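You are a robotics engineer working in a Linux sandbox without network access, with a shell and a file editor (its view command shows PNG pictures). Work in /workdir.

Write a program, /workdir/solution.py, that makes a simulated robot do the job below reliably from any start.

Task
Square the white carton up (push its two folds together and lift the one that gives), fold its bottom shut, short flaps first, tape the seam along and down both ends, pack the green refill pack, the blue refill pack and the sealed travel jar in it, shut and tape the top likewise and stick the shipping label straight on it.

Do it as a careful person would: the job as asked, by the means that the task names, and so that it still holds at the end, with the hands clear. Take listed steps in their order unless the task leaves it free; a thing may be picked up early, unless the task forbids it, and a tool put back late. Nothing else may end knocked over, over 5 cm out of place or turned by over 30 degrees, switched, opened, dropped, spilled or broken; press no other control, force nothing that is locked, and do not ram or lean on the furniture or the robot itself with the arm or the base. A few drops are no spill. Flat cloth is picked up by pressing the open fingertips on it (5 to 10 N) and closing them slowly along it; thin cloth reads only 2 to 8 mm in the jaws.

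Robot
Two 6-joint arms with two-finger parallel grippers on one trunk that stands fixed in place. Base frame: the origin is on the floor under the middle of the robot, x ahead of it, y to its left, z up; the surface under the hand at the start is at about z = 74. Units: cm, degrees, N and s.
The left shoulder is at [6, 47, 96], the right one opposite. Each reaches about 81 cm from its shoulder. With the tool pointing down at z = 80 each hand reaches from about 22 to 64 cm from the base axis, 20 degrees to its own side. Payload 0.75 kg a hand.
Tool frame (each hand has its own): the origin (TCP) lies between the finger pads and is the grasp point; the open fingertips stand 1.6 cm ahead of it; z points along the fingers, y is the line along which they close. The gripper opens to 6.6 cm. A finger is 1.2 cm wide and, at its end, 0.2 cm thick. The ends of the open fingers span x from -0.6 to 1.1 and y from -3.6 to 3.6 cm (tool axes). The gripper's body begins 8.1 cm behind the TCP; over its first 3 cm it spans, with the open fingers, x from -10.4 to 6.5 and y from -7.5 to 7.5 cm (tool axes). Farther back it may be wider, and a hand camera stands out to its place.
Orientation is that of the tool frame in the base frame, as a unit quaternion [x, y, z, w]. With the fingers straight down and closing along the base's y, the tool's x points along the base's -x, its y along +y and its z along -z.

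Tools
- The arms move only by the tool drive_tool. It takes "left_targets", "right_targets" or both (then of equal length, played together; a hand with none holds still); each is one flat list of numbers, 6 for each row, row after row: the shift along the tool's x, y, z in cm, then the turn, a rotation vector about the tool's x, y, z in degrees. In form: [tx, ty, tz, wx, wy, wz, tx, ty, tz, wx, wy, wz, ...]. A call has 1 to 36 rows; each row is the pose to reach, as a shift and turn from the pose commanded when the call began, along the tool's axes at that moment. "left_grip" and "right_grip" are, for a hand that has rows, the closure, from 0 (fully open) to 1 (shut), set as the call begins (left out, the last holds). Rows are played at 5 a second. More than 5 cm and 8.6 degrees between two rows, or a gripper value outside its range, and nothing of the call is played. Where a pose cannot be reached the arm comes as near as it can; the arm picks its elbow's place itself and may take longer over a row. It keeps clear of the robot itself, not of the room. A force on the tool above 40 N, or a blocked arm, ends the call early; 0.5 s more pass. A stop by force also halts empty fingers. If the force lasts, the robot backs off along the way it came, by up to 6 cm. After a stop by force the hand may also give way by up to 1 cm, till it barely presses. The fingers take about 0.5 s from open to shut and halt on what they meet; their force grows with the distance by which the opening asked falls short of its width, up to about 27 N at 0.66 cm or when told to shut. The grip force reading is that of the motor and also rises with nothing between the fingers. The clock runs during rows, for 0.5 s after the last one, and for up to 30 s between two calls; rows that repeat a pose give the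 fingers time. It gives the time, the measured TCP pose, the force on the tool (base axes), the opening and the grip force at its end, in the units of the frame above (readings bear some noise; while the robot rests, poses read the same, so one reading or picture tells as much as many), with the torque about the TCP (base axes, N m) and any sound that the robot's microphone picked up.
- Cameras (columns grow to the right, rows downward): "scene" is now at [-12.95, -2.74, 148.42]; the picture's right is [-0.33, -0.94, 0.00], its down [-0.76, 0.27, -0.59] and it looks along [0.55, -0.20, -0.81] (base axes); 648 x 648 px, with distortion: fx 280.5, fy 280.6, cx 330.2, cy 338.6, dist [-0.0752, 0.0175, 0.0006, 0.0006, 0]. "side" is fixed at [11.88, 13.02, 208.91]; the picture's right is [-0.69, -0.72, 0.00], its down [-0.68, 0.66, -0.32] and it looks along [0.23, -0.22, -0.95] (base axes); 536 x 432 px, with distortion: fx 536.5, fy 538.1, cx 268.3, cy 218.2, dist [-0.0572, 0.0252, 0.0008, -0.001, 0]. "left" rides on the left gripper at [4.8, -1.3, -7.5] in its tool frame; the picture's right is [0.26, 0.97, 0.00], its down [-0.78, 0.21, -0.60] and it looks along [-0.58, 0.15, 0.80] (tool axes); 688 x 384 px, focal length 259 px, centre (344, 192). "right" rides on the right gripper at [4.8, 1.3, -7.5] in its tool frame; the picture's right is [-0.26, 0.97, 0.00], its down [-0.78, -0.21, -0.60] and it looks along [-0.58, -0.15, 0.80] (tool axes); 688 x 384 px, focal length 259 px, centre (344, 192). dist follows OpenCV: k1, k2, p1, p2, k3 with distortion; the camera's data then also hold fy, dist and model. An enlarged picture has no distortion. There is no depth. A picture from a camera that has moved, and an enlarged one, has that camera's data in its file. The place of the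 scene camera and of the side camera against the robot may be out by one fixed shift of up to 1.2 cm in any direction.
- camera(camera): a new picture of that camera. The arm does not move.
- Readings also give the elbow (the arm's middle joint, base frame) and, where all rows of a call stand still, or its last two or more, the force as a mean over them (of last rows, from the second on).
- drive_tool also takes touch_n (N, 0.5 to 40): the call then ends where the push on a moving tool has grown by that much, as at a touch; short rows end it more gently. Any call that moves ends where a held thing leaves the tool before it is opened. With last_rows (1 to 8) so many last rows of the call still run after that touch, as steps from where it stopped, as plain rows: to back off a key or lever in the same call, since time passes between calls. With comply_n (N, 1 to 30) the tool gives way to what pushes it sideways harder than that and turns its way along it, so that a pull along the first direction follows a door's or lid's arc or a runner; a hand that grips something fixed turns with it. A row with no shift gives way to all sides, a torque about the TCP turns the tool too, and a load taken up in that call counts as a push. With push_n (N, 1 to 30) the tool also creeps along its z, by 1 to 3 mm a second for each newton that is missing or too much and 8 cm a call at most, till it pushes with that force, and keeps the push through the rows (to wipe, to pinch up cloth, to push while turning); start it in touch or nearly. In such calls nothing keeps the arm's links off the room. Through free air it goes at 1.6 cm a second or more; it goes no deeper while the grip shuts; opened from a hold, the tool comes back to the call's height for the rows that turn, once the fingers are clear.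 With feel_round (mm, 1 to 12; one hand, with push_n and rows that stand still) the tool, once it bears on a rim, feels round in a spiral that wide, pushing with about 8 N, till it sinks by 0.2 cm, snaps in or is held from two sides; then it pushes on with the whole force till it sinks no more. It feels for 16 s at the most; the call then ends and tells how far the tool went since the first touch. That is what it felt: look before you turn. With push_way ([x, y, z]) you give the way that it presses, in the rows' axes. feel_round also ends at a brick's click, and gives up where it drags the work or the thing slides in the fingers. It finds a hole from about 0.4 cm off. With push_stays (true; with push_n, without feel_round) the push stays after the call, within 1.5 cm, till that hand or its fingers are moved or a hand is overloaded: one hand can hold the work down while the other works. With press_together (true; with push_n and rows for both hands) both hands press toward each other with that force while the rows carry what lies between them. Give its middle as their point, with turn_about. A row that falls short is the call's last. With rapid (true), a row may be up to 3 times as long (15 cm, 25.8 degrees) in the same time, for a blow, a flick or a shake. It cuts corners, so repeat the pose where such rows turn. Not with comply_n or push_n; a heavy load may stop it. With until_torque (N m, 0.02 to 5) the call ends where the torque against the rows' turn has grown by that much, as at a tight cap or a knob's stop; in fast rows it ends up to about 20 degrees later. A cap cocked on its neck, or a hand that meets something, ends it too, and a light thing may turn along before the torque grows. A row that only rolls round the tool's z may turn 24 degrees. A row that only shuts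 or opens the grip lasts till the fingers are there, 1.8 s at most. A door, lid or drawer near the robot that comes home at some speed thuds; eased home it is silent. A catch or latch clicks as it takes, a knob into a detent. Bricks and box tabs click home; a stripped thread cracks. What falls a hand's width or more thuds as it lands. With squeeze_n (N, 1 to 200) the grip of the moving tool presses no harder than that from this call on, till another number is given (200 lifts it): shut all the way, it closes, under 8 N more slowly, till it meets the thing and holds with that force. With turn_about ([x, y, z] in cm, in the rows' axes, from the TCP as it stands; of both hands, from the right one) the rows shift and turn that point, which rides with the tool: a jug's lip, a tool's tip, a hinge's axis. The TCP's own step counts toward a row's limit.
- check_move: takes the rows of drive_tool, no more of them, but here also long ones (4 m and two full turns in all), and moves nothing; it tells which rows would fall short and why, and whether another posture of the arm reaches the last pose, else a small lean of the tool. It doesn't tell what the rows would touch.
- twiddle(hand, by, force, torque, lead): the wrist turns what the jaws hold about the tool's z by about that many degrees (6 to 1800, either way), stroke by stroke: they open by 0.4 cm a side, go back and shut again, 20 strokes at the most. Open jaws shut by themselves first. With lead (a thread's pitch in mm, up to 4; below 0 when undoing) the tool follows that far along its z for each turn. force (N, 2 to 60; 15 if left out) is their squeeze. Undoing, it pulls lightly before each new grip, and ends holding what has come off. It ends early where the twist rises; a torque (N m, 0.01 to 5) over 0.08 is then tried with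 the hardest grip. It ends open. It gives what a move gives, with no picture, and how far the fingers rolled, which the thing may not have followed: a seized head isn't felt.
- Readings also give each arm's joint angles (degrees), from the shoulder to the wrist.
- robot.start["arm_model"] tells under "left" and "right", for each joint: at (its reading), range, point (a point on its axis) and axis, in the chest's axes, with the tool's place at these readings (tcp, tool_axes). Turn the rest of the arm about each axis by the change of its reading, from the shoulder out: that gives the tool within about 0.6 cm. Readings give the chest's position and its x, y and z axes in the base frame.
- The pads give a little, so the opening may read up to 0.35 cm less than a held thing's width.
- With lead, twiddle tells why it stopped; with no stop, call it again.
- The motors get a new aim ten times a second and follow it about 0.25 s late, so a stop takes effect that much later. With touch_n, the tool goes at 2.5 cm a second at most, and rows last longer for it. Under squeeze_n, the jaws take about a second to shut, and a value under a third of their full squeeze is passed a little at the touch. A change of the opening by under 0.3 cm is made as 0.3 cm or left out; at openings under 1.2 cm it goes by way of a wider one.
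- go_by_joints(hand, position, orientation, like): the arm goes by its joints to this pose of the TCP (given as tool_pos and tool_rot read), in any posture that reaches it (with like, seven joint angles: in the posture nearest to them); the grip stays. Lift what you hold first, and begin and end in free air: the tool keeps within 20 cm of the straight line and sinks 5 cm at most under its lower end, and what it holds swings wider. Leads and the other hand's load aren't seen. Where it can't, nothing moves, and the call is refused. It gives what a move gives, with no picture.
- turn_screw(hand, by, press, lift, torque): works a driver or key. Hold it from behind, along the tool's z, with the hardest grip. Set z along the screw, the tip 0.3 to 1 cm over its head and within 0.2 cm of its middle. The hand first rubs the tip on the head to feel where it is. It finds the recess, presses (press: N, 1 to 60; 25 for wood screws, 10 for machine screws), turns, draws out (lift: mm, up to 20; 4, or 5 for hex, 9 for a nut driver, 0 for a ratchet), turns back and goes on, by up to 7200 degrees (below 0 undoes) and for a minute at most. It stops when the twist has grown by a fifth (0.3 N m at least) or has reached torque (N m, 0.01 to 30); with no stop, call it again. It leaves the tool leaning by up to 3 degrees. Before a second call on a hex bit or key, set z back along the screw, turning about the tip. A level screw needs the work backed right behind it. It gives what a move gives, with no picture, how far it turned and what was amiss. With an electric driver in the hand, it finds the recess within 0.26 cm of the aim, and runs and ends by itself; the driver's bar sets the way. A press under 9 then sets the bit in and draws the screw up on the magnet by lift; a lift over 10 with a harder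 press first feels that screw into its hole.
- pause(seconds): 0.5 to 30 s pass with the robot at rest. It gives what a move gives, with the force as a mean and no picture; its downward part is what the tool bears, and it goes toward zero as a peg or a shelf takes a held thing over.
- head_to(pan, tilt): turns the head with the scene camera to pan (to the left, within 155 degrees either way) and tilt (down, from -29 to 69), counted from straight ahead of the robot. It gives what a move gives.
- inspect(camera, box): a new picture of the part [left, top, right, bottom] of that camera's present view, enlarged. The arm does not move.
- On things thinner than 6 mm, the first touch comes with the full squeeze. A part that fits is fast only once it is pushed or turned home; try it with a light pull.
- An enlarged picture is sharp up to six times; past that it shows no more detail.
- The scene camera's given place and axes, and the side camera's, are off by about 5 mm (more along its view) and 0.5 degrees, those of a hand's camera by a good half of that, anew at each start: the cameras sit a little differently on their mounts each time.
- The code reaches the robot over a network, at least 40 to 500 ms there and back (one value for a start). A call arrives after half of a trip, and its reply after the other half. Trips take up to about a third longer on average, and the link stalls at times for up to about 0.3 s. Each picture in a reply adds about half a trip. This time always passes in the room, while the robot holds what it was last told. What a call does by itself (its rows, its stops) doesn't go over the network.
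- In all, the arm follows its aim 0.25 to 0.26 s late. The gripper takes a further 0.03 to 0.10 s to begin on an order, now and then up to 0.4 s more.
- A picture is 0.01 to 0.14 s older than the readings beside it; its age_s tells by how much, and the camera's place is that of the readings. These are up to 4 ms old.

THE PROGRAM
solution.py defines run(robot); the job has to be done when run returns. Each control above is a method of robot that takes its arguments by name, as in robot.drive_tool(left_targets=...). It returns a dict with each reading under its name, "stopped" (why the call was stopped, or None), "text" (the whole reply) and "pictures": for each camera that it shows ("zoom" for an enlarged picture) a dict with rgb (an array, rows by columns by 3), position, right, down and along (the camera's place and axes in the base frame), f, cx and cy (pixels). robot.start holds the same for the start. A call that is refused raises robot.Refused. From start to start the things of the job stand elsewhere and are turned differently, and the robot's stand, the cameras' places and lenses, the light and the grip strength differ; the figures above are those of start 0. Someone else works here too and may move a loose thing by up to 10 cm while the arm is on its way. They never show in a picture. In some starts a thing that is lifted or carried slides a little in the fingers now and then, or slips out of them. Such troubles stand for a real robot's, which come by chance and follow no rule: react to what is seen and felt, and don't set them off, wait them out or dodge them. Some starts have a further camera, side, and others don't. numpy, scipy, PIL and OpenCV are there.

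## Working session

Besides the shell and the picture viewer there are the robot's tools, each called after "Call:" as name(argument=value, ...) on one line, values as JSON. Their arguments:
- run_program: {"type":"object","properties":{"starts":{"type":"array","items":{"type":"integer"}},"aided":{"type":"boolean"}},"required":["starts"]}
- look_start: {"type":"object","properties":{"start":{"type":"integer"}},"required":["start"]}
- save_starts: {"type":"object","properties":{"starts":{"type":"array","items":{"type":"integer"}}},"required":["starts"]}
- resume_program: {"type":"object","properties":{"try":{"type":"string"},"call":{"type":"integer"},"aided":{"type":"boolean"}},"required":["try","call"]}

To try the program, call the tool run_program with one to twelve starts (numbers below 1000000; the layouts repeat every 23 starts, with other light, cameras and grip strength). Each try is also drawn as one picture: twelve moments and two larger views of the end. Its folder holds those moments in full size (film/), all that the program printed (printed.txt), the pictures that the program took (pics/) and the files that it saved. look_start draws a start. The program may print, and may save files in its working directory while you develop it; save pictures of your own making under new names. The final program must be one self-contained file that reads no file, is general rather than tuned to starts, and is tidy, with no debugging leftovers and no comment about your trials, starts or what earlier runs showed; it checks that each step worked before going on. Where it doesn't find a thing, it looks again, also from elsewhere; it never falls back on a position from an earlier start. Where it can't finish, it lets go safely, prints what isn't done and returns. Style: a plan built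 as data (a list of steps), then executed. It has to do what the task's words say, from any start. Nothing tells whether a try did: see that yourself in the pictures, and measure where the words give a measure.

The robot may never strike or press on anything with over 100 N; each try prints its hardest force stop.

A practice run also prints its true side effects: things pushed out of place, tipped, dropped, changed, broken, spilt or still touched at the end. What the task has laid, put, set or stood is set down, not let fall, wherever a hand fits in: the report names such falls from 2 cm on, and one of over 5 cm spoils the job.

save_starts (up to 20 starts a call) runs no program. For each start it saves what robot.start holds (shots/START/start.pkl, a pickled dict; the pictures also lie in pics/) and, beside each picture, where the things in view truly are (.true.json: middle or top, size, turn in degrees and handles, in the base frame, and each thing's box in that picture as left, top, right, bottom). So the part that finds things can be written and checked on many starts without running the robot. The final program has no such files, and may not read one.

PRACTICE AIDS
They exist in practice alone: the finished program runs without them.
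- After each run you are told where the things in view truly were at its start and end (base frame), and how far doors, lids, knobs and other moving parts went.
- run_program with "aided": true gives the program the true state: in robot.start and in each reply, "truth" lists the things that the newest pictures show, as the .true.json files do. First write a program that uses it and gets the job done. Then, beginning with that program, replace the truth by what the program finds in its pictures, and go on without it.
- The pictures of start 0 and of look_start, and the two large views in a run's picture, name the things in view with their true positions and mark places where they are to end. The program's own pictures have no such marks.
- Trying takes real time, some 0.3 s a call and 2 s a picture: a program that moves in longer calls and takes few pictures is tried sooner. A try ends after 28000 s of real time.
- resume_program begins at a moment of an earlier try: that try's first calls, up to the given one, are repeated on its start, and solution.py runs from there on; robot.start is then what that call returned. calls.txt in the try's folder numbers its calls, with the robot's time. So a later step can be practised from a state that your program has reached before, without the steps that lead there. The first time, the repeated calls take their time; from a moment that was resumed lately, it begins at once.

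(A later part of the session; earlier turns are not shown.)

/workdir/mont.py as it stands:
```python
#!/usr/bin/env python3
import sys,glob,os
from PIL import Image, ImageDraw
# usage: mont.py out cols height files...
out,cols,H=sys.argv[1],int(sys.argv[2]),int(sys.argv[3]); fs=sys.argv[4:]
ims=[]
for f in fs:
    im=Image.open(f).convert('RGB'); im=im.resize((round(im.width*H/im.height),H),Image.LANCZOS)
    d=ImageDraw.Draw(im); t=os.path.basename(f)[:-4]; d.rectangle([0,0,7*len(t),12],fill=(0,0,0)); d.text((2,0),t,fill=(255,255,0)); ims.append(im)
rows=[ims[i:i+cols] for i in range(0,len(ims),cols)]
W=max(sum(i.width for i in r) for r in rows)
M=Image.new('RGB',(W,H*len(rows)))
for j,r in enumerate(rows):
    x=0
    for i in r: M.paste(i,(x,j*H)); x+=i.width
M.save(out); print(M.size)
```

```bash
cd /workdir; cat src/e_sight.py src/d_model.py
```

```text
# ---------------------------------------------------------------- seeing the things

class Sight:
    """Knows where the things are. Each see_ method looks anew and tells whether the thing has moved."""

    def __init__(self, robot):
        self.driver, self.eye = Driver(robot), Eye(robot)
        self.calibration = Calibration(self.driver, self.eye)
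        self.goods, self.shear, self.flaps = {}, 2, np.zeros(4)

    def features(self, point, half=None, hand=None, masked=True):
        """Of the scene camera's picture about a point, or of the picture from a hand."""
        balls = np.concatenate([arm.balls(arm.pose, loaded=False) for arm in self.driver.arms])[:None if masked else 0]
        if hand is None:
            return Features(self.eye.look(point, half), point, balls, self.white)
        view = self.eye.look_from(hand)
        grey = (view.grey > 0.45 * np.percentile(view.grey, 95)) & (np.ptp(view.rgb, axis=2) < 0.25 * view.grey)
        return Features(view, point, balls, np.percentile(view.rgb[grey], 35, axis=0))

    @staticmethod
    def locate(features, model, pose, spread):
        """Fit a rigid model that lies level, near this pose."""
        z, size = pose[2, 3], norm(model[:, :2]).mean()
        found = features.fit(lambda params: posed(levels(params, z), model),
                             (*spot(pose)[:2], heading(pose)), spread, (1, 1, 50 / size))
        return levels(found, z), features.quality(posed(levels(found, z), model))

    def find(self, name, model, pose, spreads, least):
        """Look for a thing ever more widely about this pose, and then closely where it seems to be."""
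        size = norm(model[:, :2]).max()
        for spread in spreads:
            found, quality = self.locate(self.features(spot(pose), max(spread[:2]) + size), model, pose, spread)
            if max(spread[:2]) > 15:
                found, quality = self.locate(self.features(spot(found), 4 + size), model, found, (3, 3, min(15, spread[2])))
            if quality > least:
                return found
        raise Trouble(f'the {name} is not to be seen')

    def see_table(self):
        """The table's colour, which stands for white, and its front and left edge."""
        view = self.eye.look(vec(40, 0, TABLE), 65)
        xs, ys = np.arange(16, 66, 0.2), np.arange(-60, 64, 0.2)
        rgb = view.at(view.pixel(np.dstack(np.broadcast_arrays(xs, ys[:, None], TABLE))))
        self.white = np.nanmedian(rgb[ys < 30][:, (xs > 32) & (xs < 38)], (0, 1))
        ahead = np.nanmedian(rgb[ys < 30][:, xs < 38].mean(2), axis=0)
        self.edge = xs[2 + np.argmax(ahead[4:] - ahead[:-4])]
        across = np.nanmedian(rgb[ys > 25][:, xs > self.edge].mean(2), axis=1)
        drops = np.nan_to_num(across[:-5] - across[5:])
        self.side_edge = ys[ys > 25][3 + np.argmax(drops > 0.5 * drops.max())]

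    def see_all(self):
        self.see_table()
        blocks, middle = self.driver.blocks, self.edge + 18
        for name, half in GOODS.items():
            self.goods.setdefault(name, level(middle, 10, TABLE + half[2], 0))
            self.see_item(name, (24, 32))
        self.set_label(self.find('label', LABEL_MODEL, level(middle + 10, 8, TABLE + 7.5, 0), [(20, 22, 45)], 0.6))
        self.gun = level(middle + 15, -62, TABLE + GUN_HEIGHT, 0)
        self.see_gun((24, 24, 45))
        self.flat = level(middle, -18, TABLE, -80)
        self.see_lying((18, 18, 32))
        far = carry(self.flat, [(-END, 14, 0), (26, 14, 0)])
        front = max(min(far[:, 0].max() + 1, 62), self.edge + 38)
        blocks['leaflet'] = [(shift(front + 15, far[:, 1].mean(), 87), vec(15, 26, 14))]
        blocks.pop('unseen', None)

    def set_label(self, label):
        self.label = label
        self.driver.blocks.update(feeder=[(label @ shift(2.6, 0, -3.8), FEEDER)], label=[(label, LABEL - 0.7)])

    def see_label(self):
        old = self.label
        self.set_label(self.find('label', LABEL_MODEL, old, [(12, 12, 30)], 0.6))
        return strides(old, self.label, 0.6, 5) > 1

    def see_held_label(self, label):
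        """Where the label is that should hang at this pose, reckoned as if it lay flat."""
        tip = carry(label, -4.2 * X)

        def model(params):
            tilts = screw(0 * params[..., :3], params[..., [3, 4, 2]] * (X + Y))
            return posed(levels(params, tip[2]) @ tilts @ shift(4.2 * X), HANGING_LABEL_MODEL)

        features = self.features(carry(label, -2 * Z), 11)
        found = features.fit(model, (*tip[:2], heading(label), 0, 0), (2, 2, 20, 5, 6), (1, 1, 7, 14, 7))
        self.quality = features.quality(model(found))
        return levels(found, tip[2]) @ shift(4.2 * X)

    def set_item(self, name, pose):
        self.goods[name] = pose
        self.driver.blocks[name] = [(pose, GOODS[name])]

    def see_item(self, name, reach=(12, 12)):
        old, turn = self.goods[name], 0 if name == 'jar' else 180
        self.set_item(name, self.find(name, GOODS_MODELS[name], old, [(*reach, turn), (35, 40, turn)], 0.55))
        return strides(old, self.goods[name], 0.5, 6) > 1

    def see_item_from(self, arm, name):
        """Tells whether the item lies under the hand."""
        old = self.goods[name]
        new, self.quality = self.locate(self.features(spot(old), hand=arm), GOODS_MODELS[name], old,
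                                        (2, 2, 0 if name == 'jar' else 15))
        if self.quality > 0.42:
            self.set_item(name, new)
        return self.quality > 0.42

    def see_packed(self, name, place):
        """Where one of the goods is in the carton, in its axes, as the left hand sees it; None if it isn't there."""
        old = self.top @ place
        new, self.quality = self.locate(self.features(spot(old), hand=self.driver.left), GOODS_MODELS[name], old,
                                        (3, 3, 0 if name == 'jar' else 25))
        return inverse(self.top) @ new if self.quality > 0.42 else None

    def set_gun(self, gun):
        self.gun = gun
        self.driver.blocks['gun'] = [(gun @ shift(-8, 5, 0), vec(9.6, 6.7, GUN_HEIGHT)),
                                     (gun @ shift(-23.5, 3.8, 0), vec(6, 1.8, 1.8))]

    def see_gun(self, spread=(12, 12, 40)):
        self.set_gun(self.find('tape gun', LYING_GUN_MODEL, self.gun, [spread, (30, 30, 60)], 0.5))

    def see_gun_from(self, arm):
        """Tells whether the gun lies under the hand."""
        new, self.quality = self.locate(self.features(carry(self.gun, (-14, 5, 0)), hand=arm), LYING_GUN_MODEL,
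                                        self.gun, (2.5, 2.5, 6))
        if self.quality > 0.42:
            self.set_gun(new)
        return self.quality > 0.42

    def set_hold(self, hold):
        self.hold = hold
        self.driver.right.load = placed(hold, GUN_BALLS)

    def see_held_gun(self, slip):
        """Finds how the gun sits in the right hand; `slip` is how far it may have slid there.

        Its distance from the camera is that at which its handle lies between the jaws.
        """
        arm = self.driver.right
        gun, grip = arm.pose @ self.hold, spot(inverse(self.hold)) * (X + Z) + GUN_GRIP * Y
        middle = carry(gun, (-10, 5, -2.5))
        features = self.features(middle, 16, masked=False)
        sight = frame(middle, middle - features.view.eye, gun[:3, 0])
        ray = sight[:3, 2] @ gun[:3, :3]
        trust = ray / vec(slip, 0.4, slip) ** 2

        def moved(params):
            poses = sight @ screw(params[..., :3] * (X + Y), params[..., [3, 4, 2]]) @ inverse(sight) @ gun
            depth = (spot(inverse(poses) @ arm.pose) - grip) @ trust / (ray @ trust)
            poses[..., :3, 3] += depth[..., None] * sight[:3, 2]
            return poses

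        found = np.zeros(5)
        for spread in (4.5, 4.5, 15, 12, 7), (0.5, 0.5, 2, 4, 4):
            found = features.fit(lambda params: posed(moved(params), HELD_GUN_MODEL), found, spread, (1, 1, 8, 12, 15))
        self.quality = features.quality(posed(moved(found), HELD_GUN_MODEL))
        if self.quality < 0.4:
            raise Trouble('the tape gun is not to be seen in the hand')
        self.set_hold(inverse(arm.pose) @ moved(found))

    def fit_carton(self, features, shape, start, spread, steps):
        """Fit the carton; shape(parameters) gives its pose and its panels."""
        for _ in range(2):
            pose, panels = shape(np.asarray(start, float))
            shown = in_view(carton_model(panels)[:, :3], carry(inverse(pose), features.view.eye), panels)

            def model(params, layout=CARTON_LAYOUT[shown]):
                poses, panels = shape(params)
                return posed(poses, carton_model(panels, layout))

            start = features.fit(model, start, spread, steps)
            spread = np.minimum(spread, np.asarray(steps) * 1.5)
        return start, features.quality(model(start))

    def set_lying(self, flat, shear):
        self.flat, self.shear = flat, shear
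        lean, height = SIDE * cos(shear), SIDE * sin(shear) + CARD / 2
        self.driver.blocks['carton'] = [(flat @ shift(lean, 0, height), vec(END + abs(lean) + 0.2, WALL + FLAP, height))]

    @staticmethod
    def lying_shape(params):
        shear = params[..., 3]
        middle = spin(X, 90 + 0 * shear)
        middle[..., 0, 3], middle[..., 2, 3] = 7.5 * cos(shear), CARD + 7.5 * sin(shear)
        return levels(params, TABLE) @ middle, carton_panels(shear, np.zeros(4), np.zeros(4))

    def see_lying(self, spread=(11, 11, 25), give=0):
        """`give` is by how much the walls' angle may have changed."""
        old, best = self.flat, (None, 0)
        searches = [(self.shear, spread, give, 0.45)] + [(shear, (24, 24, 40), 25, 1) for shear in (10, 45, 85)]
        for k, (shear, spread, give, enough) in enumerate(searches):
            if k < 2:
                features = self.features(carry(old, (SIDE * cos(shear), 0, SIDE * sin(shear))), 18 + max(spread[:2]))
            found = self.fit_carton(features, self.lying_shape, (*spot(old)[:2], heading(old), shear), (*spread, give), (1, 1, 4, 4))
            best = max(best, found, key=lambda fit: fit[1])
            if best[1] > enough:
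                break
        found, self.quality = best
        if self.quality < 0.25:
            raise Trouble('the carton is not to be seen')
        self.set_lying(levels(found, TABLE), max(found[3], 2))
        return strides(old, self.flat, 1, 4) > 1

    @property
    def spread(self):
        return self.flaps[3] < -15

    def set_standing(self, top):
        self.top = top
        height = FLAP * max(cos(self.flaps).max(), 0.05)
        self.driver.blocks['carton'] = [(top @ shift(0, 0, height - 14), vec(END + 0.5, SIDE + 0.5, 14))]
        if self.spread:
            self.driver.blocks['carton'].append((top @ shift(0, SIDE, 0) @ spin(X, -45) @ shift(0, 0, FLAP / 2), vec(END, 1, FLAP / 2)))

    def standing_shape(self, params):
        lower = np.full(4, 0 if self.top[2, 3] > ON_BOTTOM + 1 else 90)
        return levels(params, self.top[2, 3] - WALL), carton_panels(params[..., 3], params[..., 4:], lower)

    def see_standing(self, spread=(11, 11, 25), give=(30, 30, 30, 30)):
        """`give` is by how much the angles of the left, right, near and far flap may have changed.

        A carton that may have moved by over 5 cm is also looked for more widely.
        """
        old, best = self.top, (None, 0)
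        for spread in [spread] + [(16, 16, 45)] * (spread[0] > 5):
            found = self.fit_carton(self.features(carry(old, -3 * Z), 19 + max(spread[:2])), self.standing_shape,
                                    (*spot(old)[:2], heading(old), self.shear, *self.flaps),
                                    (*spread, 15 * (self.shear != 90), *give), (1, 1, 4, 6, 8, 8, 8, 8))
            best = found if found[1] > best[1] + 0.08 else best
            if best[1] > 0.4:
                break
        found, self.quality = best
        if self.quality < 0.25:
            raise Trouble('the carton is not to be seen')
        self.shear, self.flaps = found[3], found[4:]
        self.set_standing(levels(found, old[2, 3]))
        return strides(old, self.top, 1, 4) > 1

    def see_carried(self, axis):
        """The open carton between both hands, near this pose of the line through them; it may have rolled about it."""
        def pose(params):
            return axis @ screw(params[..., [3, 0, 0]] * (X + Y), params[..., [1, 1, 2]] * (X + Z))

        def shape(params):
            return pose(params) @ shift(-3 * Z), carton_panels(90 + 0 * params[..., 0], np.zeros(4), np.full(4, 90))

        found, self.quality = self.fit_carton(self.features(spot(axis), 24), shape, np.zeros(4), (5, 50, 8, 2), (1, 5, 4, 1))
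        return pose(found)

    def see_seam(self):
        """Follows the shut carton while it is taped; tells up to which x the tape lies on the seam."""
        features = self.features(carry(self.top, -2 * Z), 18)
        top, self.quality = self.locate(features, SHUT_MODEL, self.top, (2.2, 2.2, 7))
        if self.quality > 0.47:
            self.set_standing(top)
        return self.tape_end(features, self.top, SEAM_TAPE)[0]

    def see_wall_tape(self, arm):
        """How far down its end wall the tape reaches, as the hand there sees it."""
        wall = self.top @ spin(Z, 180 * (arm.side > 0))
        return -self.tape_end(self.features(carry(wall, (END, 0, -3)), hand=arm, masked=False), wall, WALL_TAPE)[2]

    @staticmethod
    def tape_end(features, pose, rows):
        """The place of the first row of probes in which no tape shows, or of the last row."""
        laid = features.values(posed(pose, rows.reshape(-1, 8))).reshape(len(rows), -1).max(1) > 0.5
        return rows[np.argmin(np.r_[laid[:-1], False]), 0, :3]

    def see_taped(self, spread=(11, 11, 25)):
        old = self.top
        self.flaps = np.full(4, 90.0)
        self.set_standing(self.find('taped carton', TAPED_MODEL, old, [spread, (15, 15, 40)], 0.45))
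        return strides(old, self.top, 1, 4) > 1

# ---------------------------------------------------------------- the things

END, SIDE = 11.175, 7.675          # from the carton's middle to the middle of its end and side walls
WALL, FLAP, CARD = 6.05, 7.6, 0.35  # half the walls' height, the flaps' length, the card's thickness
ON_FLAPS, ON_BOTTOM = TABLE + 2 * WALL + FLAP, TABLE + 2 * WALL + CARD / 2
GOODS = {'green pack': vec(5.75, 2.6, 2), 'blue pack': vec(5.75, 2.6, 2), 'jar': vec(2.8, 2.8, 5.1)}
FEEDER, LABEL = vec(6, 6, 3.7), vec(5.7, 3.8, 0)

# The gun's axes: x runs from the handle to the nose, y toward the roll; the origin is in the roller.
GUN_GRIP, GUN_HEIGHT = vec(-22.7, 3.8, 0), 2.9
GUN_BALLS = np.array([(x, 3.8, 0, 2) for x in (-28.5, -25, -21.5, -18)] + [(0, 0, z, 1.4) for z in (-1.6, 1.6)]
                     + [(-10.55 + 2.8 * cos(a), 6.2 + 2.8 * sin(a), 0, 3.1) for a in range(0, 360, 60)] + [(-4, 2, 0, 3)])


def tube_balls(shears):
    """Balls along the rims of the lying carton, from the middle of the wall that it lies on."""
    return np.array([(x + up * 2 * SIDE * cos(shear), y, 0.5 + up * 2 * SIDE * sin(shear), 0.3)
                     for shear, x, y, up in product(shears, np.linspace(-END, END, 5), (-13.6, -7, 0, 7, 13.6),
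                                                    (0, 0.33, 0.67, 1))])


def box_balls(half, middle=(0, 0, 0)):
    """Small balls all over a box."""
    grid = product(*[np.linspace(-h, h, 2 + int(h / 2.5)) for h in half])
    return np.array([(*(np.array(point) + middle), 0.3) for point in grid])


def placed(pose, balls):
    points = carry(pose, balls[:, :3])
    return np.concatenate([points, np.broadcast_to(balls[:, 3:], points.shape[:-1] + (1,))], -1)


def pack_model(colour):
    return np.concatenate([outline(rectangle(*GOODS['green pack'])),
                           patch((-5.4, -4, -2.3), (-2.2, -1.2, 1.2, 2.2), 2, colour, 2),
                           patch((-1.4, 0.5, 3, 5.4), (-2.3, 0, 2.3), 2, LIGHT)])


GOODS_MODELS = {
    'green pack': pack_model(GREEN), 'blue pack': pack_model(BLUE),
    'jar': np.concatenate([ring(0, 0, 5.1, 0.4, YELLOW, 2), ring(0, 0, 5.1, 1.05, YELLOW, 2), ring(0, 0, 5.1, 1.3, EDGE),
                           ring(0, 0, 5.1, 1.8, TAN), ring(0, 0, 5.1, 2.85, EDGE, 0.5)])}
LABEL_MODEL = np.concatenate([outline(rectangle(*LABEL)), patch(np.linspace(-5.3, 5.3, 8), (-3.5, 3.5), 0, LIGHT, 1.5),
                              patch(np.linspace(-3, 6.4, 8), (-4.5, 4.5), 0, DARK, 1.5),
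                              patch([6.4], (-3, -1, 1, 3), 0, DARK, 1.5)])
HANGING_LABEL = [(-5.5, 0.65), (-2.15, -1.05), (3.7, -5.9)]
HANGING_LABEL_MODEL = outline([(x, s * LABEL[1], z) for s in (1, -1) for x, z in HANGING_LABEL[::s]])
STUCK_LABEL_MODEL = np.concatenate([outline(rectangle(*LABEL)), patch(np.linspace(-5.2, 5.2, 8), (-3.4,), 0, LIGHT),
                                    patch(np.linspace(-4.2, 4.2, 8), (-1.8, 0, 1.8), 0, BUSY, 0.5)])
SHUT_MODEL = np.concatenate([outline(rectangle(END + 0.1, SIDE + 0.15, 0.15)),
                             *[stroke((x, -SIDE, 0), (x, -SIDE, -11), 10) for x in (-END - 0.15, END + 0.15)]])
SEAM_TAPE = patch(np.linspace(-10.5, 10.5, 22), np.linspace(-2.2, 2.2, 12), 0.2, TAN).reshape(22, 12, 8)
WALL_TAPE = probes([[(END + 0.2, y, -z) for y in (-1, 0, 1)] for z in np.arange(0.5, 9, 0.25)], TAN)
TAPED_MODEL = np.concatenate([
    SHUT_MODEL, outline(rectangle(END + 0.2, 2.4, 0.2)),
    patch(np.linspace(-10.8, 10.8, 14), (-1.8, 1.8), 0.2, TAN), patch((-12, 12), (-1.5, 0, 1.5), 0.2, TAN, -2),
    patch(np.linspace(-10.8, 10.8, 14), (-3.1, 3.1), 0.2, TAN, -1)])
LYING_GUN_MODEL = np.concatenate([
    ring(-10.55, 6.2, 2.5, 5.4, EDGE), ring(-10.55, 6.2, 2.5, 3.7, EDGE), ring(-10.55, 6.2, 2.5, 4.6, TAN),
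    ring(-10.55, 6.2, 2.5, 2.6, BLUE), ring(0, 0, 2.7, 1.2, EDGE, 2), ring(0, 0, 2.7, 0.7, DARK, 2),
    patch(np.linspace(-29, -17.5, 10), (3.2, 4.4), 1.5, BLUE, 1.5),
    patch(np.linspace(-29, -19, 8), (1.8, 7.2), 1.5, BLUE, -1)])
HELD_GUN_MODEL = np.concatenate([
    outline([(x, y, -3.1) for x, y in ((-17.55, 2.25), (-17.55, 7.75), (-7.2, 7.9), (0.7, 1), (0.1, -0.2), (-4.35, 1))]),
    ring(-10.25, 6.35, -2.55, 5.45, EDGE, 1.5, (22, 160)), ring(-10.25, 6.35, -2.55, 3.7, EDGE, 1, (30, 152)),
    ring(-10.25, 6.35, 2.5, 5.45, EDGE, 1, (100, 170)), ring(-10.25, 6.35, 0, 5.45, TAN, 1, (110, 170)),
    ring(-10.25, 6.35, -2.55, 4.6, TAN, 0.7, (30, 152)), patch((-21, -20, -19), (3.4, 4.2), -1.5, BLUE)])


def carton_panels(shear, upper, lower):
    """The corner and the two sides of each wall and flap, about the carton's middle.

    `upper` and `lower` are the angles of the left, right, near and far flap at each end.
    """
    along = 11 * X + np.zeros(np.shape(shear) + (3,))
    across = 7.5 * np.stack([cos(shear), sin(shear), 0 * shear], -1)
    panels = []
    for k, (middle, half) in enumerate(((-along, across), (along, -across), (-across, -along), (across, along))):
        out = np.cross(Z, unit(half))
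        middle, reach = middle + out * CARD / 2, WALL - 0.4 * (k < 2)
        panels.append((middle - half - reach * Z, 2 * half, 2 * reach * Z + 0 * half))
        half = half - 0.3 * unit(half)
        for up, angles in ((Z, upper), (-Z, lower)):
            angle = np.asarray(angles)[..., k, None]
            panels.append((middle - half + reach * up, 2 * half, FLAP * (up * cos(angle) - out * sin(angle))))
    return np.moveaxis(np.array(panels), (0, 1), (-3, -2))


def carton_layout():
    """The carton's probes: on which panel each lies, where, along which of its sides, its kind and weight."""
    rows = []
    for panel in range(12):
        count, wall = (7 if panel < 6 else 10), panel % 3 == 0
        for s in (np.arange(count) + 0.5) / count:
            rows += [] if wall else [(panel, s, 0, 1, EDGE, 0.6), (panel, s, 1, 1, EDGE, 1.2)]
        for t in (np.arange(7 if wall else 4) + 0.5) / (7 if wall else 4):
            rows += [(panel, s, t, 2, EDGE, 1) for s in ((0,) if wall else (0, 1))]
        rows += [(panel, s, t, 1, BUSY, -0.7) for s in (0.2, 0.4, 0.6, 0.8) for t in (0.33, 0.67)]
    return np.array(rows)


CARTON_LAYOUT = carton_layout()


def carton_model(panels, layout=CARTON_LAYOUT):
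    own = panels[..., layout[:, 0].astype(int), :, :]
    points = own[..., 0, :] + layout[:, 1:2] * own[..., 1, :] + layout[:, 2:3] * own[..., 2, :]
    return probes(points, layout[:, 4], layout[:, 5], unit(np.where(layout[:, 3:4] == 1, own[..., 1, :], own[..., 2, :])))


def in_view(points, eye, panels):
    """Whether no panel stands between the eye and each point."""
    rays = unit(eye - points)[:, None, :, None] + np.zeros((len(panels), 1, 1))
    sides = np.broadcast_to(np.swapaxes(panels[:, 1:], 1, 2), rays.shape[:-1] + (2,))
    offsets = (points[:, None] - panels[:, 0])[..., None]
    s, t, distance = np.moveaxis(np.linalg.solve(np.concatenate([sides, -rays], -1), offsets)[..., 0], -1, 0)
    return ~((np.abs(s - 0.5) < 0.52) & (np.abs(t - 0.5) < 0.52) & (distance > 0.45)).any(1)
```

```bash
cd /workdir; grep -h -A3 'wall left\|wall right' runs/138*/log.txt | grep -v '^--' | cut -c1-150 | head -60; ls runs/138_start1081 | tail -20
```

```text
   v61 wall left 6.5
   v62 wall right 0.5
TROUBLE 13 check_tape [] Trouble('the tape does not run along the seam and down both ends') [('check_tape', 1878)] call 344
   at l tip [31.6  6.4 94.5] err [-0.1  0.1 -0.2] F [-4.9  6.1  0. ] w 6.59 ease 12.5
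   at r tip [ 32.  -30.1  94.9] err [ 0.5 -0.1  0.2] F [ 0.3 -0.2  3.8] w 6.59 ease 13.3
   v54 wall left 5.75
   v55 wall right 2.0
TROUBLE 13 check_tape [] Trouble('the tape does not run along the seam and down both ends') [('check_tape', 1878)] call 334
   at l tip [33.1  5.7 94.7] err [-0.1  0.2 -0. ] F [-5.8  7.1 -0.6] w 6.58 ease 11.1
   at r tip [ 32.1 -31.2  95.3] err [ 0.1 -0.4  0.6] F [ 1.4 -0.2  4.6] w 6.58 ease 13.5
   v50 wall left 6.25
   v51 wall right 2.0
TROUBLE 13 check_tape [] Trouble('the tape does not run along the seam and down both ends') [('check_tape', 1878)] call 310
   at l tip [33.3  5.1 94.5] err [-0.2  0.1 -0.2] F [-4.6  7.5 -0.7] w 6.59 ease 10.1
   at r tip [ 29.2 -31.2  94.7] err [ 0.2 -0.1  0.1] F [9.2 2.9 1.2] w 6.58 ease 11.9
   v54 wall left 6.0
   v55 wall right 1.75
TROUBLE 13 check_tape [] Trouble('the tape does not run along the seam and down both ends') [('check_tape', 1878)] call 327
   at l tip [37.6  4.9 94.6] err [-0.3  0.2 -0.1] F [-6.4  6.6 -1.2] w 6.59 ease 7.1
   at r tip [ 31.5 -31.3  95. ] err [-0.  -0.2  0.3] F [3.8 1.  3.4] w 6.56 ease 12.7
   v55 wall left 6.0
   v56 wall right 2.25
TROUBLE 13 check_tape [] Trouble('the tape does not run along the seam and down both ends') [('check_tape', 1878)] call 323
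   at l tip [37.6  4.  94.6] err [-0.1  0.1 -0.1] F [-5.8  6.2  0.5] w 6.6 ease 6.2
   at r tip [ 29.1 -31.5  94.8] err [ 0.3 -0.1  0.1] F [8.1 2.3 1.8] w 6.57 ease 11.5
   v62 wall left 6.0
   v63 wall right 0.5
TROUBLE 13 check_tape [] Trouble('the tape does not run along the seam and down both ends') [('check_tape', 1878)] call 341
   at l tip [42.7  5.7 94.5] err [-0.2  0.  -0.2] F [-7.5  6.2  0.6] w 6.55 ease 5.1
   at r tip [ 29.1 -27.9  94.7] err [ 0.1 -0.  -0. ] F [7.3 4.2 1. ] w 6.58 ease 11.2
   v55 wall left 6.25
   v56 wall right 0.5
TROUBLE 13 check_tape [] Trouble('the tape does not run along the seam and down both ends') [('check_tape', 1878)] call 322
   at l tip [29.5  5.3 94.6] err [-0.1  0.2 -0.1] F [-4.3  5.9 -0.1] w 6.6 ease 12.4
   at r tip [ 28.7 -31.3  94.7] err [ 0.1 -0.1 -0. ] F [8.2 1.7 0.4] w 6.56 ease 12.0
v054_held.pkl
v054_held.png
v055_held.pkl
v055_held.png
v056_held.pkl
v056_held.png
v057_held.pkl
v057_held.png
v058_held.pkl
v058_held.png
v059_taped.pkl
v059_taped.png
v060_seam.pkl
v060_seam.png
v061_wall.pkl
v061_wall.png
v062_wall.pkl
v062_wall.png
v063_trouble.pkl
v063_trouble.png
```

```bash
cd /workdir; f=""; for s in 1081 1082 1085 1087 1088 1093; do f="$f $(ls runs/138_start$s/v*_wall.png | tail -1)"; done; python3 mont.py tmp/m.png 2 384 $f; cat src/e_ways.py
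```

```text
(1376, 1152)
# ---------------------------------------------------------------- the ways of the hands
# A way is a list of key poses in the frame of the thing worked on; most come as several ways to choose from.


def holds(name, offsets=(0, 3.5, -3.5), tilts=(0, 20, -20, 40, -40)):
    """Ways to hold one of the goods, in its own axes."""
    depth = GOODS[name][2] - 2.2
    turns, offsets = (range(0, 360, 30), [0]) if name == 'jar' else ((0, 180), offsets)
    return np.array([spin(Z, turn) @ shift(x, 0, depth + 1) @ spin(Y, -tilt) @ tool((0, 0, -1), -Z, Y)
                     for x, tilt, turn in product(offsets, tilts, turns)])


DRAG = tool((8, 0, 1.3), -Z, X)
STOP = either([tool((x, 0, z), (sin(50), 0, -cos(50)), X) for x, z in ((-12.8, 0.15), (-17, 3))], (0, 20, -20))
LIPS, HANGING_LIPS = (np.array([shift(0, -11.3, 2 * SIDE + CARD / 2) @ spin(Z, swing) @ spin(X, -dip) @ frame(0 * Z, Y, up)
                                for swing, up in product((25, 10, 40, -5, 52), (Z, -Z))]) for dip in (15, 5))


def at_fold(x, z, tilt=30):
    """The leading corner of the shut fingertips at this place."""
    return tool((x + 0.6 * cos(tilt), 0, z - 0.6 * sin(tilt)), (-sin(tilt), 0, -cos(tilt)), -Y)


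def astride_fold(shear, above=0.0):
    """One fingertip of the open hand on the upper wall, the other behind the right one."""
    x, z = 11 + 15 * cos(shear), 2 * CARD + 15 * sin(shear)
    behind = np.interp(shear, (62, 90, 120, 145), (-1.2, 0.35, 1.9, 3.2))
    return tool((x + behind - 3.0, 0, z - 1.4 + above), (-sin(25), 0, -cos(25)), X)


def short_flap(end, flare=0.0):
    """Ways for the open hand to fold the short flap of one end (-1 left, 1 right) down, and to pinch it."""
    def way(lean):
        tips = [(12.6 + flare, 11), (12.4 + flare, 6.5), (10.6, 4.6), (9, 3), (7.6, 1), (7.2, -0.8), (7.4, -2.7)]
        gaps = [OPEN] * len(tips) + [0.8]
        across = vec(end * cos(lean), 0, -sin(lean))
        return [tool(vec(end * x, 0, z) + across * gap / 2, (-end * sin(lean), 0, -cos(lean)), X)
                for (x, z), gap in zip(tips + [(END - 0.5, -2.7)], gaps)]

    leans = (0, 8, 16, 22) if end < 0 else (0,)
    return np.concatenate([either(way(lean)) @ shift(-1.2, 0, 0) for lean in leans])


def astride(tip, out, lean=22):
    """The open hand with one fingertip at this place, the other farther `out` and lower: behind a wall."""
    return tool(vec(*tip) + (out * cos(lean) - Z * sin(lean)) * OPEN / 2, -out * sin(lean) - Z * cos(lean), out)


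def far_flap(spread):
    """The way that folds the far flap, from upright or from spread outward."""
    keys = [(15.2, 2.6, 12), (13.8, 2.8, 12), (12, 4.7, 10)] if spread else [(11.3, 6.8, 3)]
    keys += [(9.4, 5.9, 7), (6.5, 5.8, 12), (4.3, 4.8, 17), (2.6, 2.8, 22), (1.6, 0.5, 22)]
    return np.array([[astride((7, y, z), Y, lean) for y, z, lean in keys]])


LEFT_STOP = either([astride((x, 0, z), -X) for x, z in ((-7.5, 6), (-7, 1.2), (-5.3, 1.2), (-5.3, 0.3))])
NEAR_FLAP = np.array([[slanted((3, y, z), 35, 35) for y, z in ((-11.5, 7.3), (-9, 6.7), (-4, 6), (-1.8, 4.8), (-1.3, 2), (-2, -0.8))]])
NEAR_STOP = np.array([slanted((6, -y, 2.4), 35, 35) for y in (8.6, 7, 6, 7, 8)])
SEAM = np.array([[slanted((3.5, y, z), 26, 29) for y, z in ((-1, 8), (0, 5.2), (1.2, 2.8), (1.5, 1.2), (1.5, 0.5))]])


def end_press(end, way):
    """Ways for a level hand to come up to an end wall, press on it, roll the carton over one way, and let go."""
    keys = [(3, 0, 0), (-1.1, 0, 0), (-1.1, 6, 0), (-1.1, 8, 60), (-1.1, 8, 120), (-1.1, 5, 180), (-1.1, -1.4, 180), (3, -0.7, 180)]
    way = [shift(end * (END + out), 0, z - WALL - 3) @ spin(X, way * roll) @ tool(0 * Z, -end * X, Z) for out, z, roll in keys]
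    return np.array([rolled(way, roll + slant) for slant in (0, 20, -20, 35, -35) for roll in (0, 180)])


NEAR_PINCH = np.array([[tool((-1, -SIDE, z), (sin(20), 0, -cos(20)), -Y) for z in (11, 1.5)]])
FLARE = np.array([[tool((1, y, z), (-sin(35), 0, -cos(35)), Y) for y, z in
                   [(5, 11), (5.5, 5.5)] + [(SIDE + 5.7 * sin(a), 5.7 * cos(a) - a / 70) for a in (10, 30, 50, 66, 82)]]])
PEEK = tool((-3, 0, 11), (sin(20), -sin(12), -1), -X)


def packed(name, end, above=0.0):
    """Where one of the goods is let go: a pack leans, so that the hand's rail stays inside the carton."""
    _, width, height = GOODS[name]
    if not end:
        return level(0, 2.2, height - 11.95 + above, 90)
    return shift(6.6 * end, 0.9, width * sin(27) + height * cos(27) - 11.55 + above) @ spin(Y, -27 * end) @ spin(Z, 90)


def packing_holds(name):
    return holds(name, [1.7], [17])


PITCH = 25
TAPING = [(-15, -3, 15), (-9, -6.5, 9), (-9, 0, 18), (0, 1.4, 27), (11, 1.4, 30), (12.6, 0, 68), (12.6, -6, 68), (13.5, -6, 30)]


def gun_at(x, z, lean):
    """The gun with its roller at this place over the seam, its handle leaning to the right."""
    return frame((x, 0, z), Y, (-cos(lean), 0, sin(lean)))


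def lean_at(x):
    """How far the gun leans while it rolls along the top."""
    return np.interp(x, (-8, 0, 3), (20, 26, 32))


def gun_hold(pitch):
    """The hand on the gun's handle, in the gun's axes; at pitch 0 the fingers point to the nose."""
    return frame(GUN_GRIP, (cos(pitch), 0, sin(pitch)), Y)


def wall_view(end):
    """Poses from which a hand's camera sees an end wall between the open fingers."""
    return np.array([[spin(Z, swing, end * END * X) @ tool((end * (END + 7), 0, 1), (-end * sin(lean), 0, -cos(lean)), -end * Y)]
                     for swing, lean in product((0, 15, -15), (20, 35, 5))])


def end_hold(end):
    """Ways for a slanted hand to come up to an end wall and press on it."""
    return np.concatenate([either([tool((end * (END + out), 0, -4.5), (-end * sin(lean), 0, -cos(lean)), Y) for out in (3, -1.2)])
                           for lean in (55, 40, 70)])


def on_top(end):
    """Ways for a hand to come down on the shut carton near one end."""
    return np.concatenate([either([tool((8.5 * end, 0, z), (-end * sin(lean), 0, -cos(lean)), Y) for z in (4, 0)])
                           for lean in (30, 45, 60)])


LABEL_SPOT = shift(0, 2.9, 0.3)


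def label_pinch(swing, x=0.0, z=0.0, pitch=25):
    """The hand on the label's near end, one finger under it; swung, it comes more from the left."""
    return shift(x - 4.2, 0, z) @ spin(Y, pitch) @ spin(Z, -swing) @ tool(0 * Z, X, -Z)


def label_approach(swing):
    return [shift(-back * cos(swing), back * sin(swing), 0) @ label_pinch(swing) for back in (4.5, 0)]


def label_laying(swing):
    """The way that lays the hanging label down about its far end, and draws the finger out from under it."""
    keys = [(2, 8.5), *[(9.9 - 9.8 * cos(a), 9.8 * sin(a)) for a in (36, 25, 14, 4)], (-4.8, 0.6)]
    return np.array([label_pinch(swing, x, z, 30 - 5 * (z > 8)) for x, z in keys])


def dabbing(x, z):
    return tool((x, 0, z), (-sin(25), 0, -cos(25)), Y)
```

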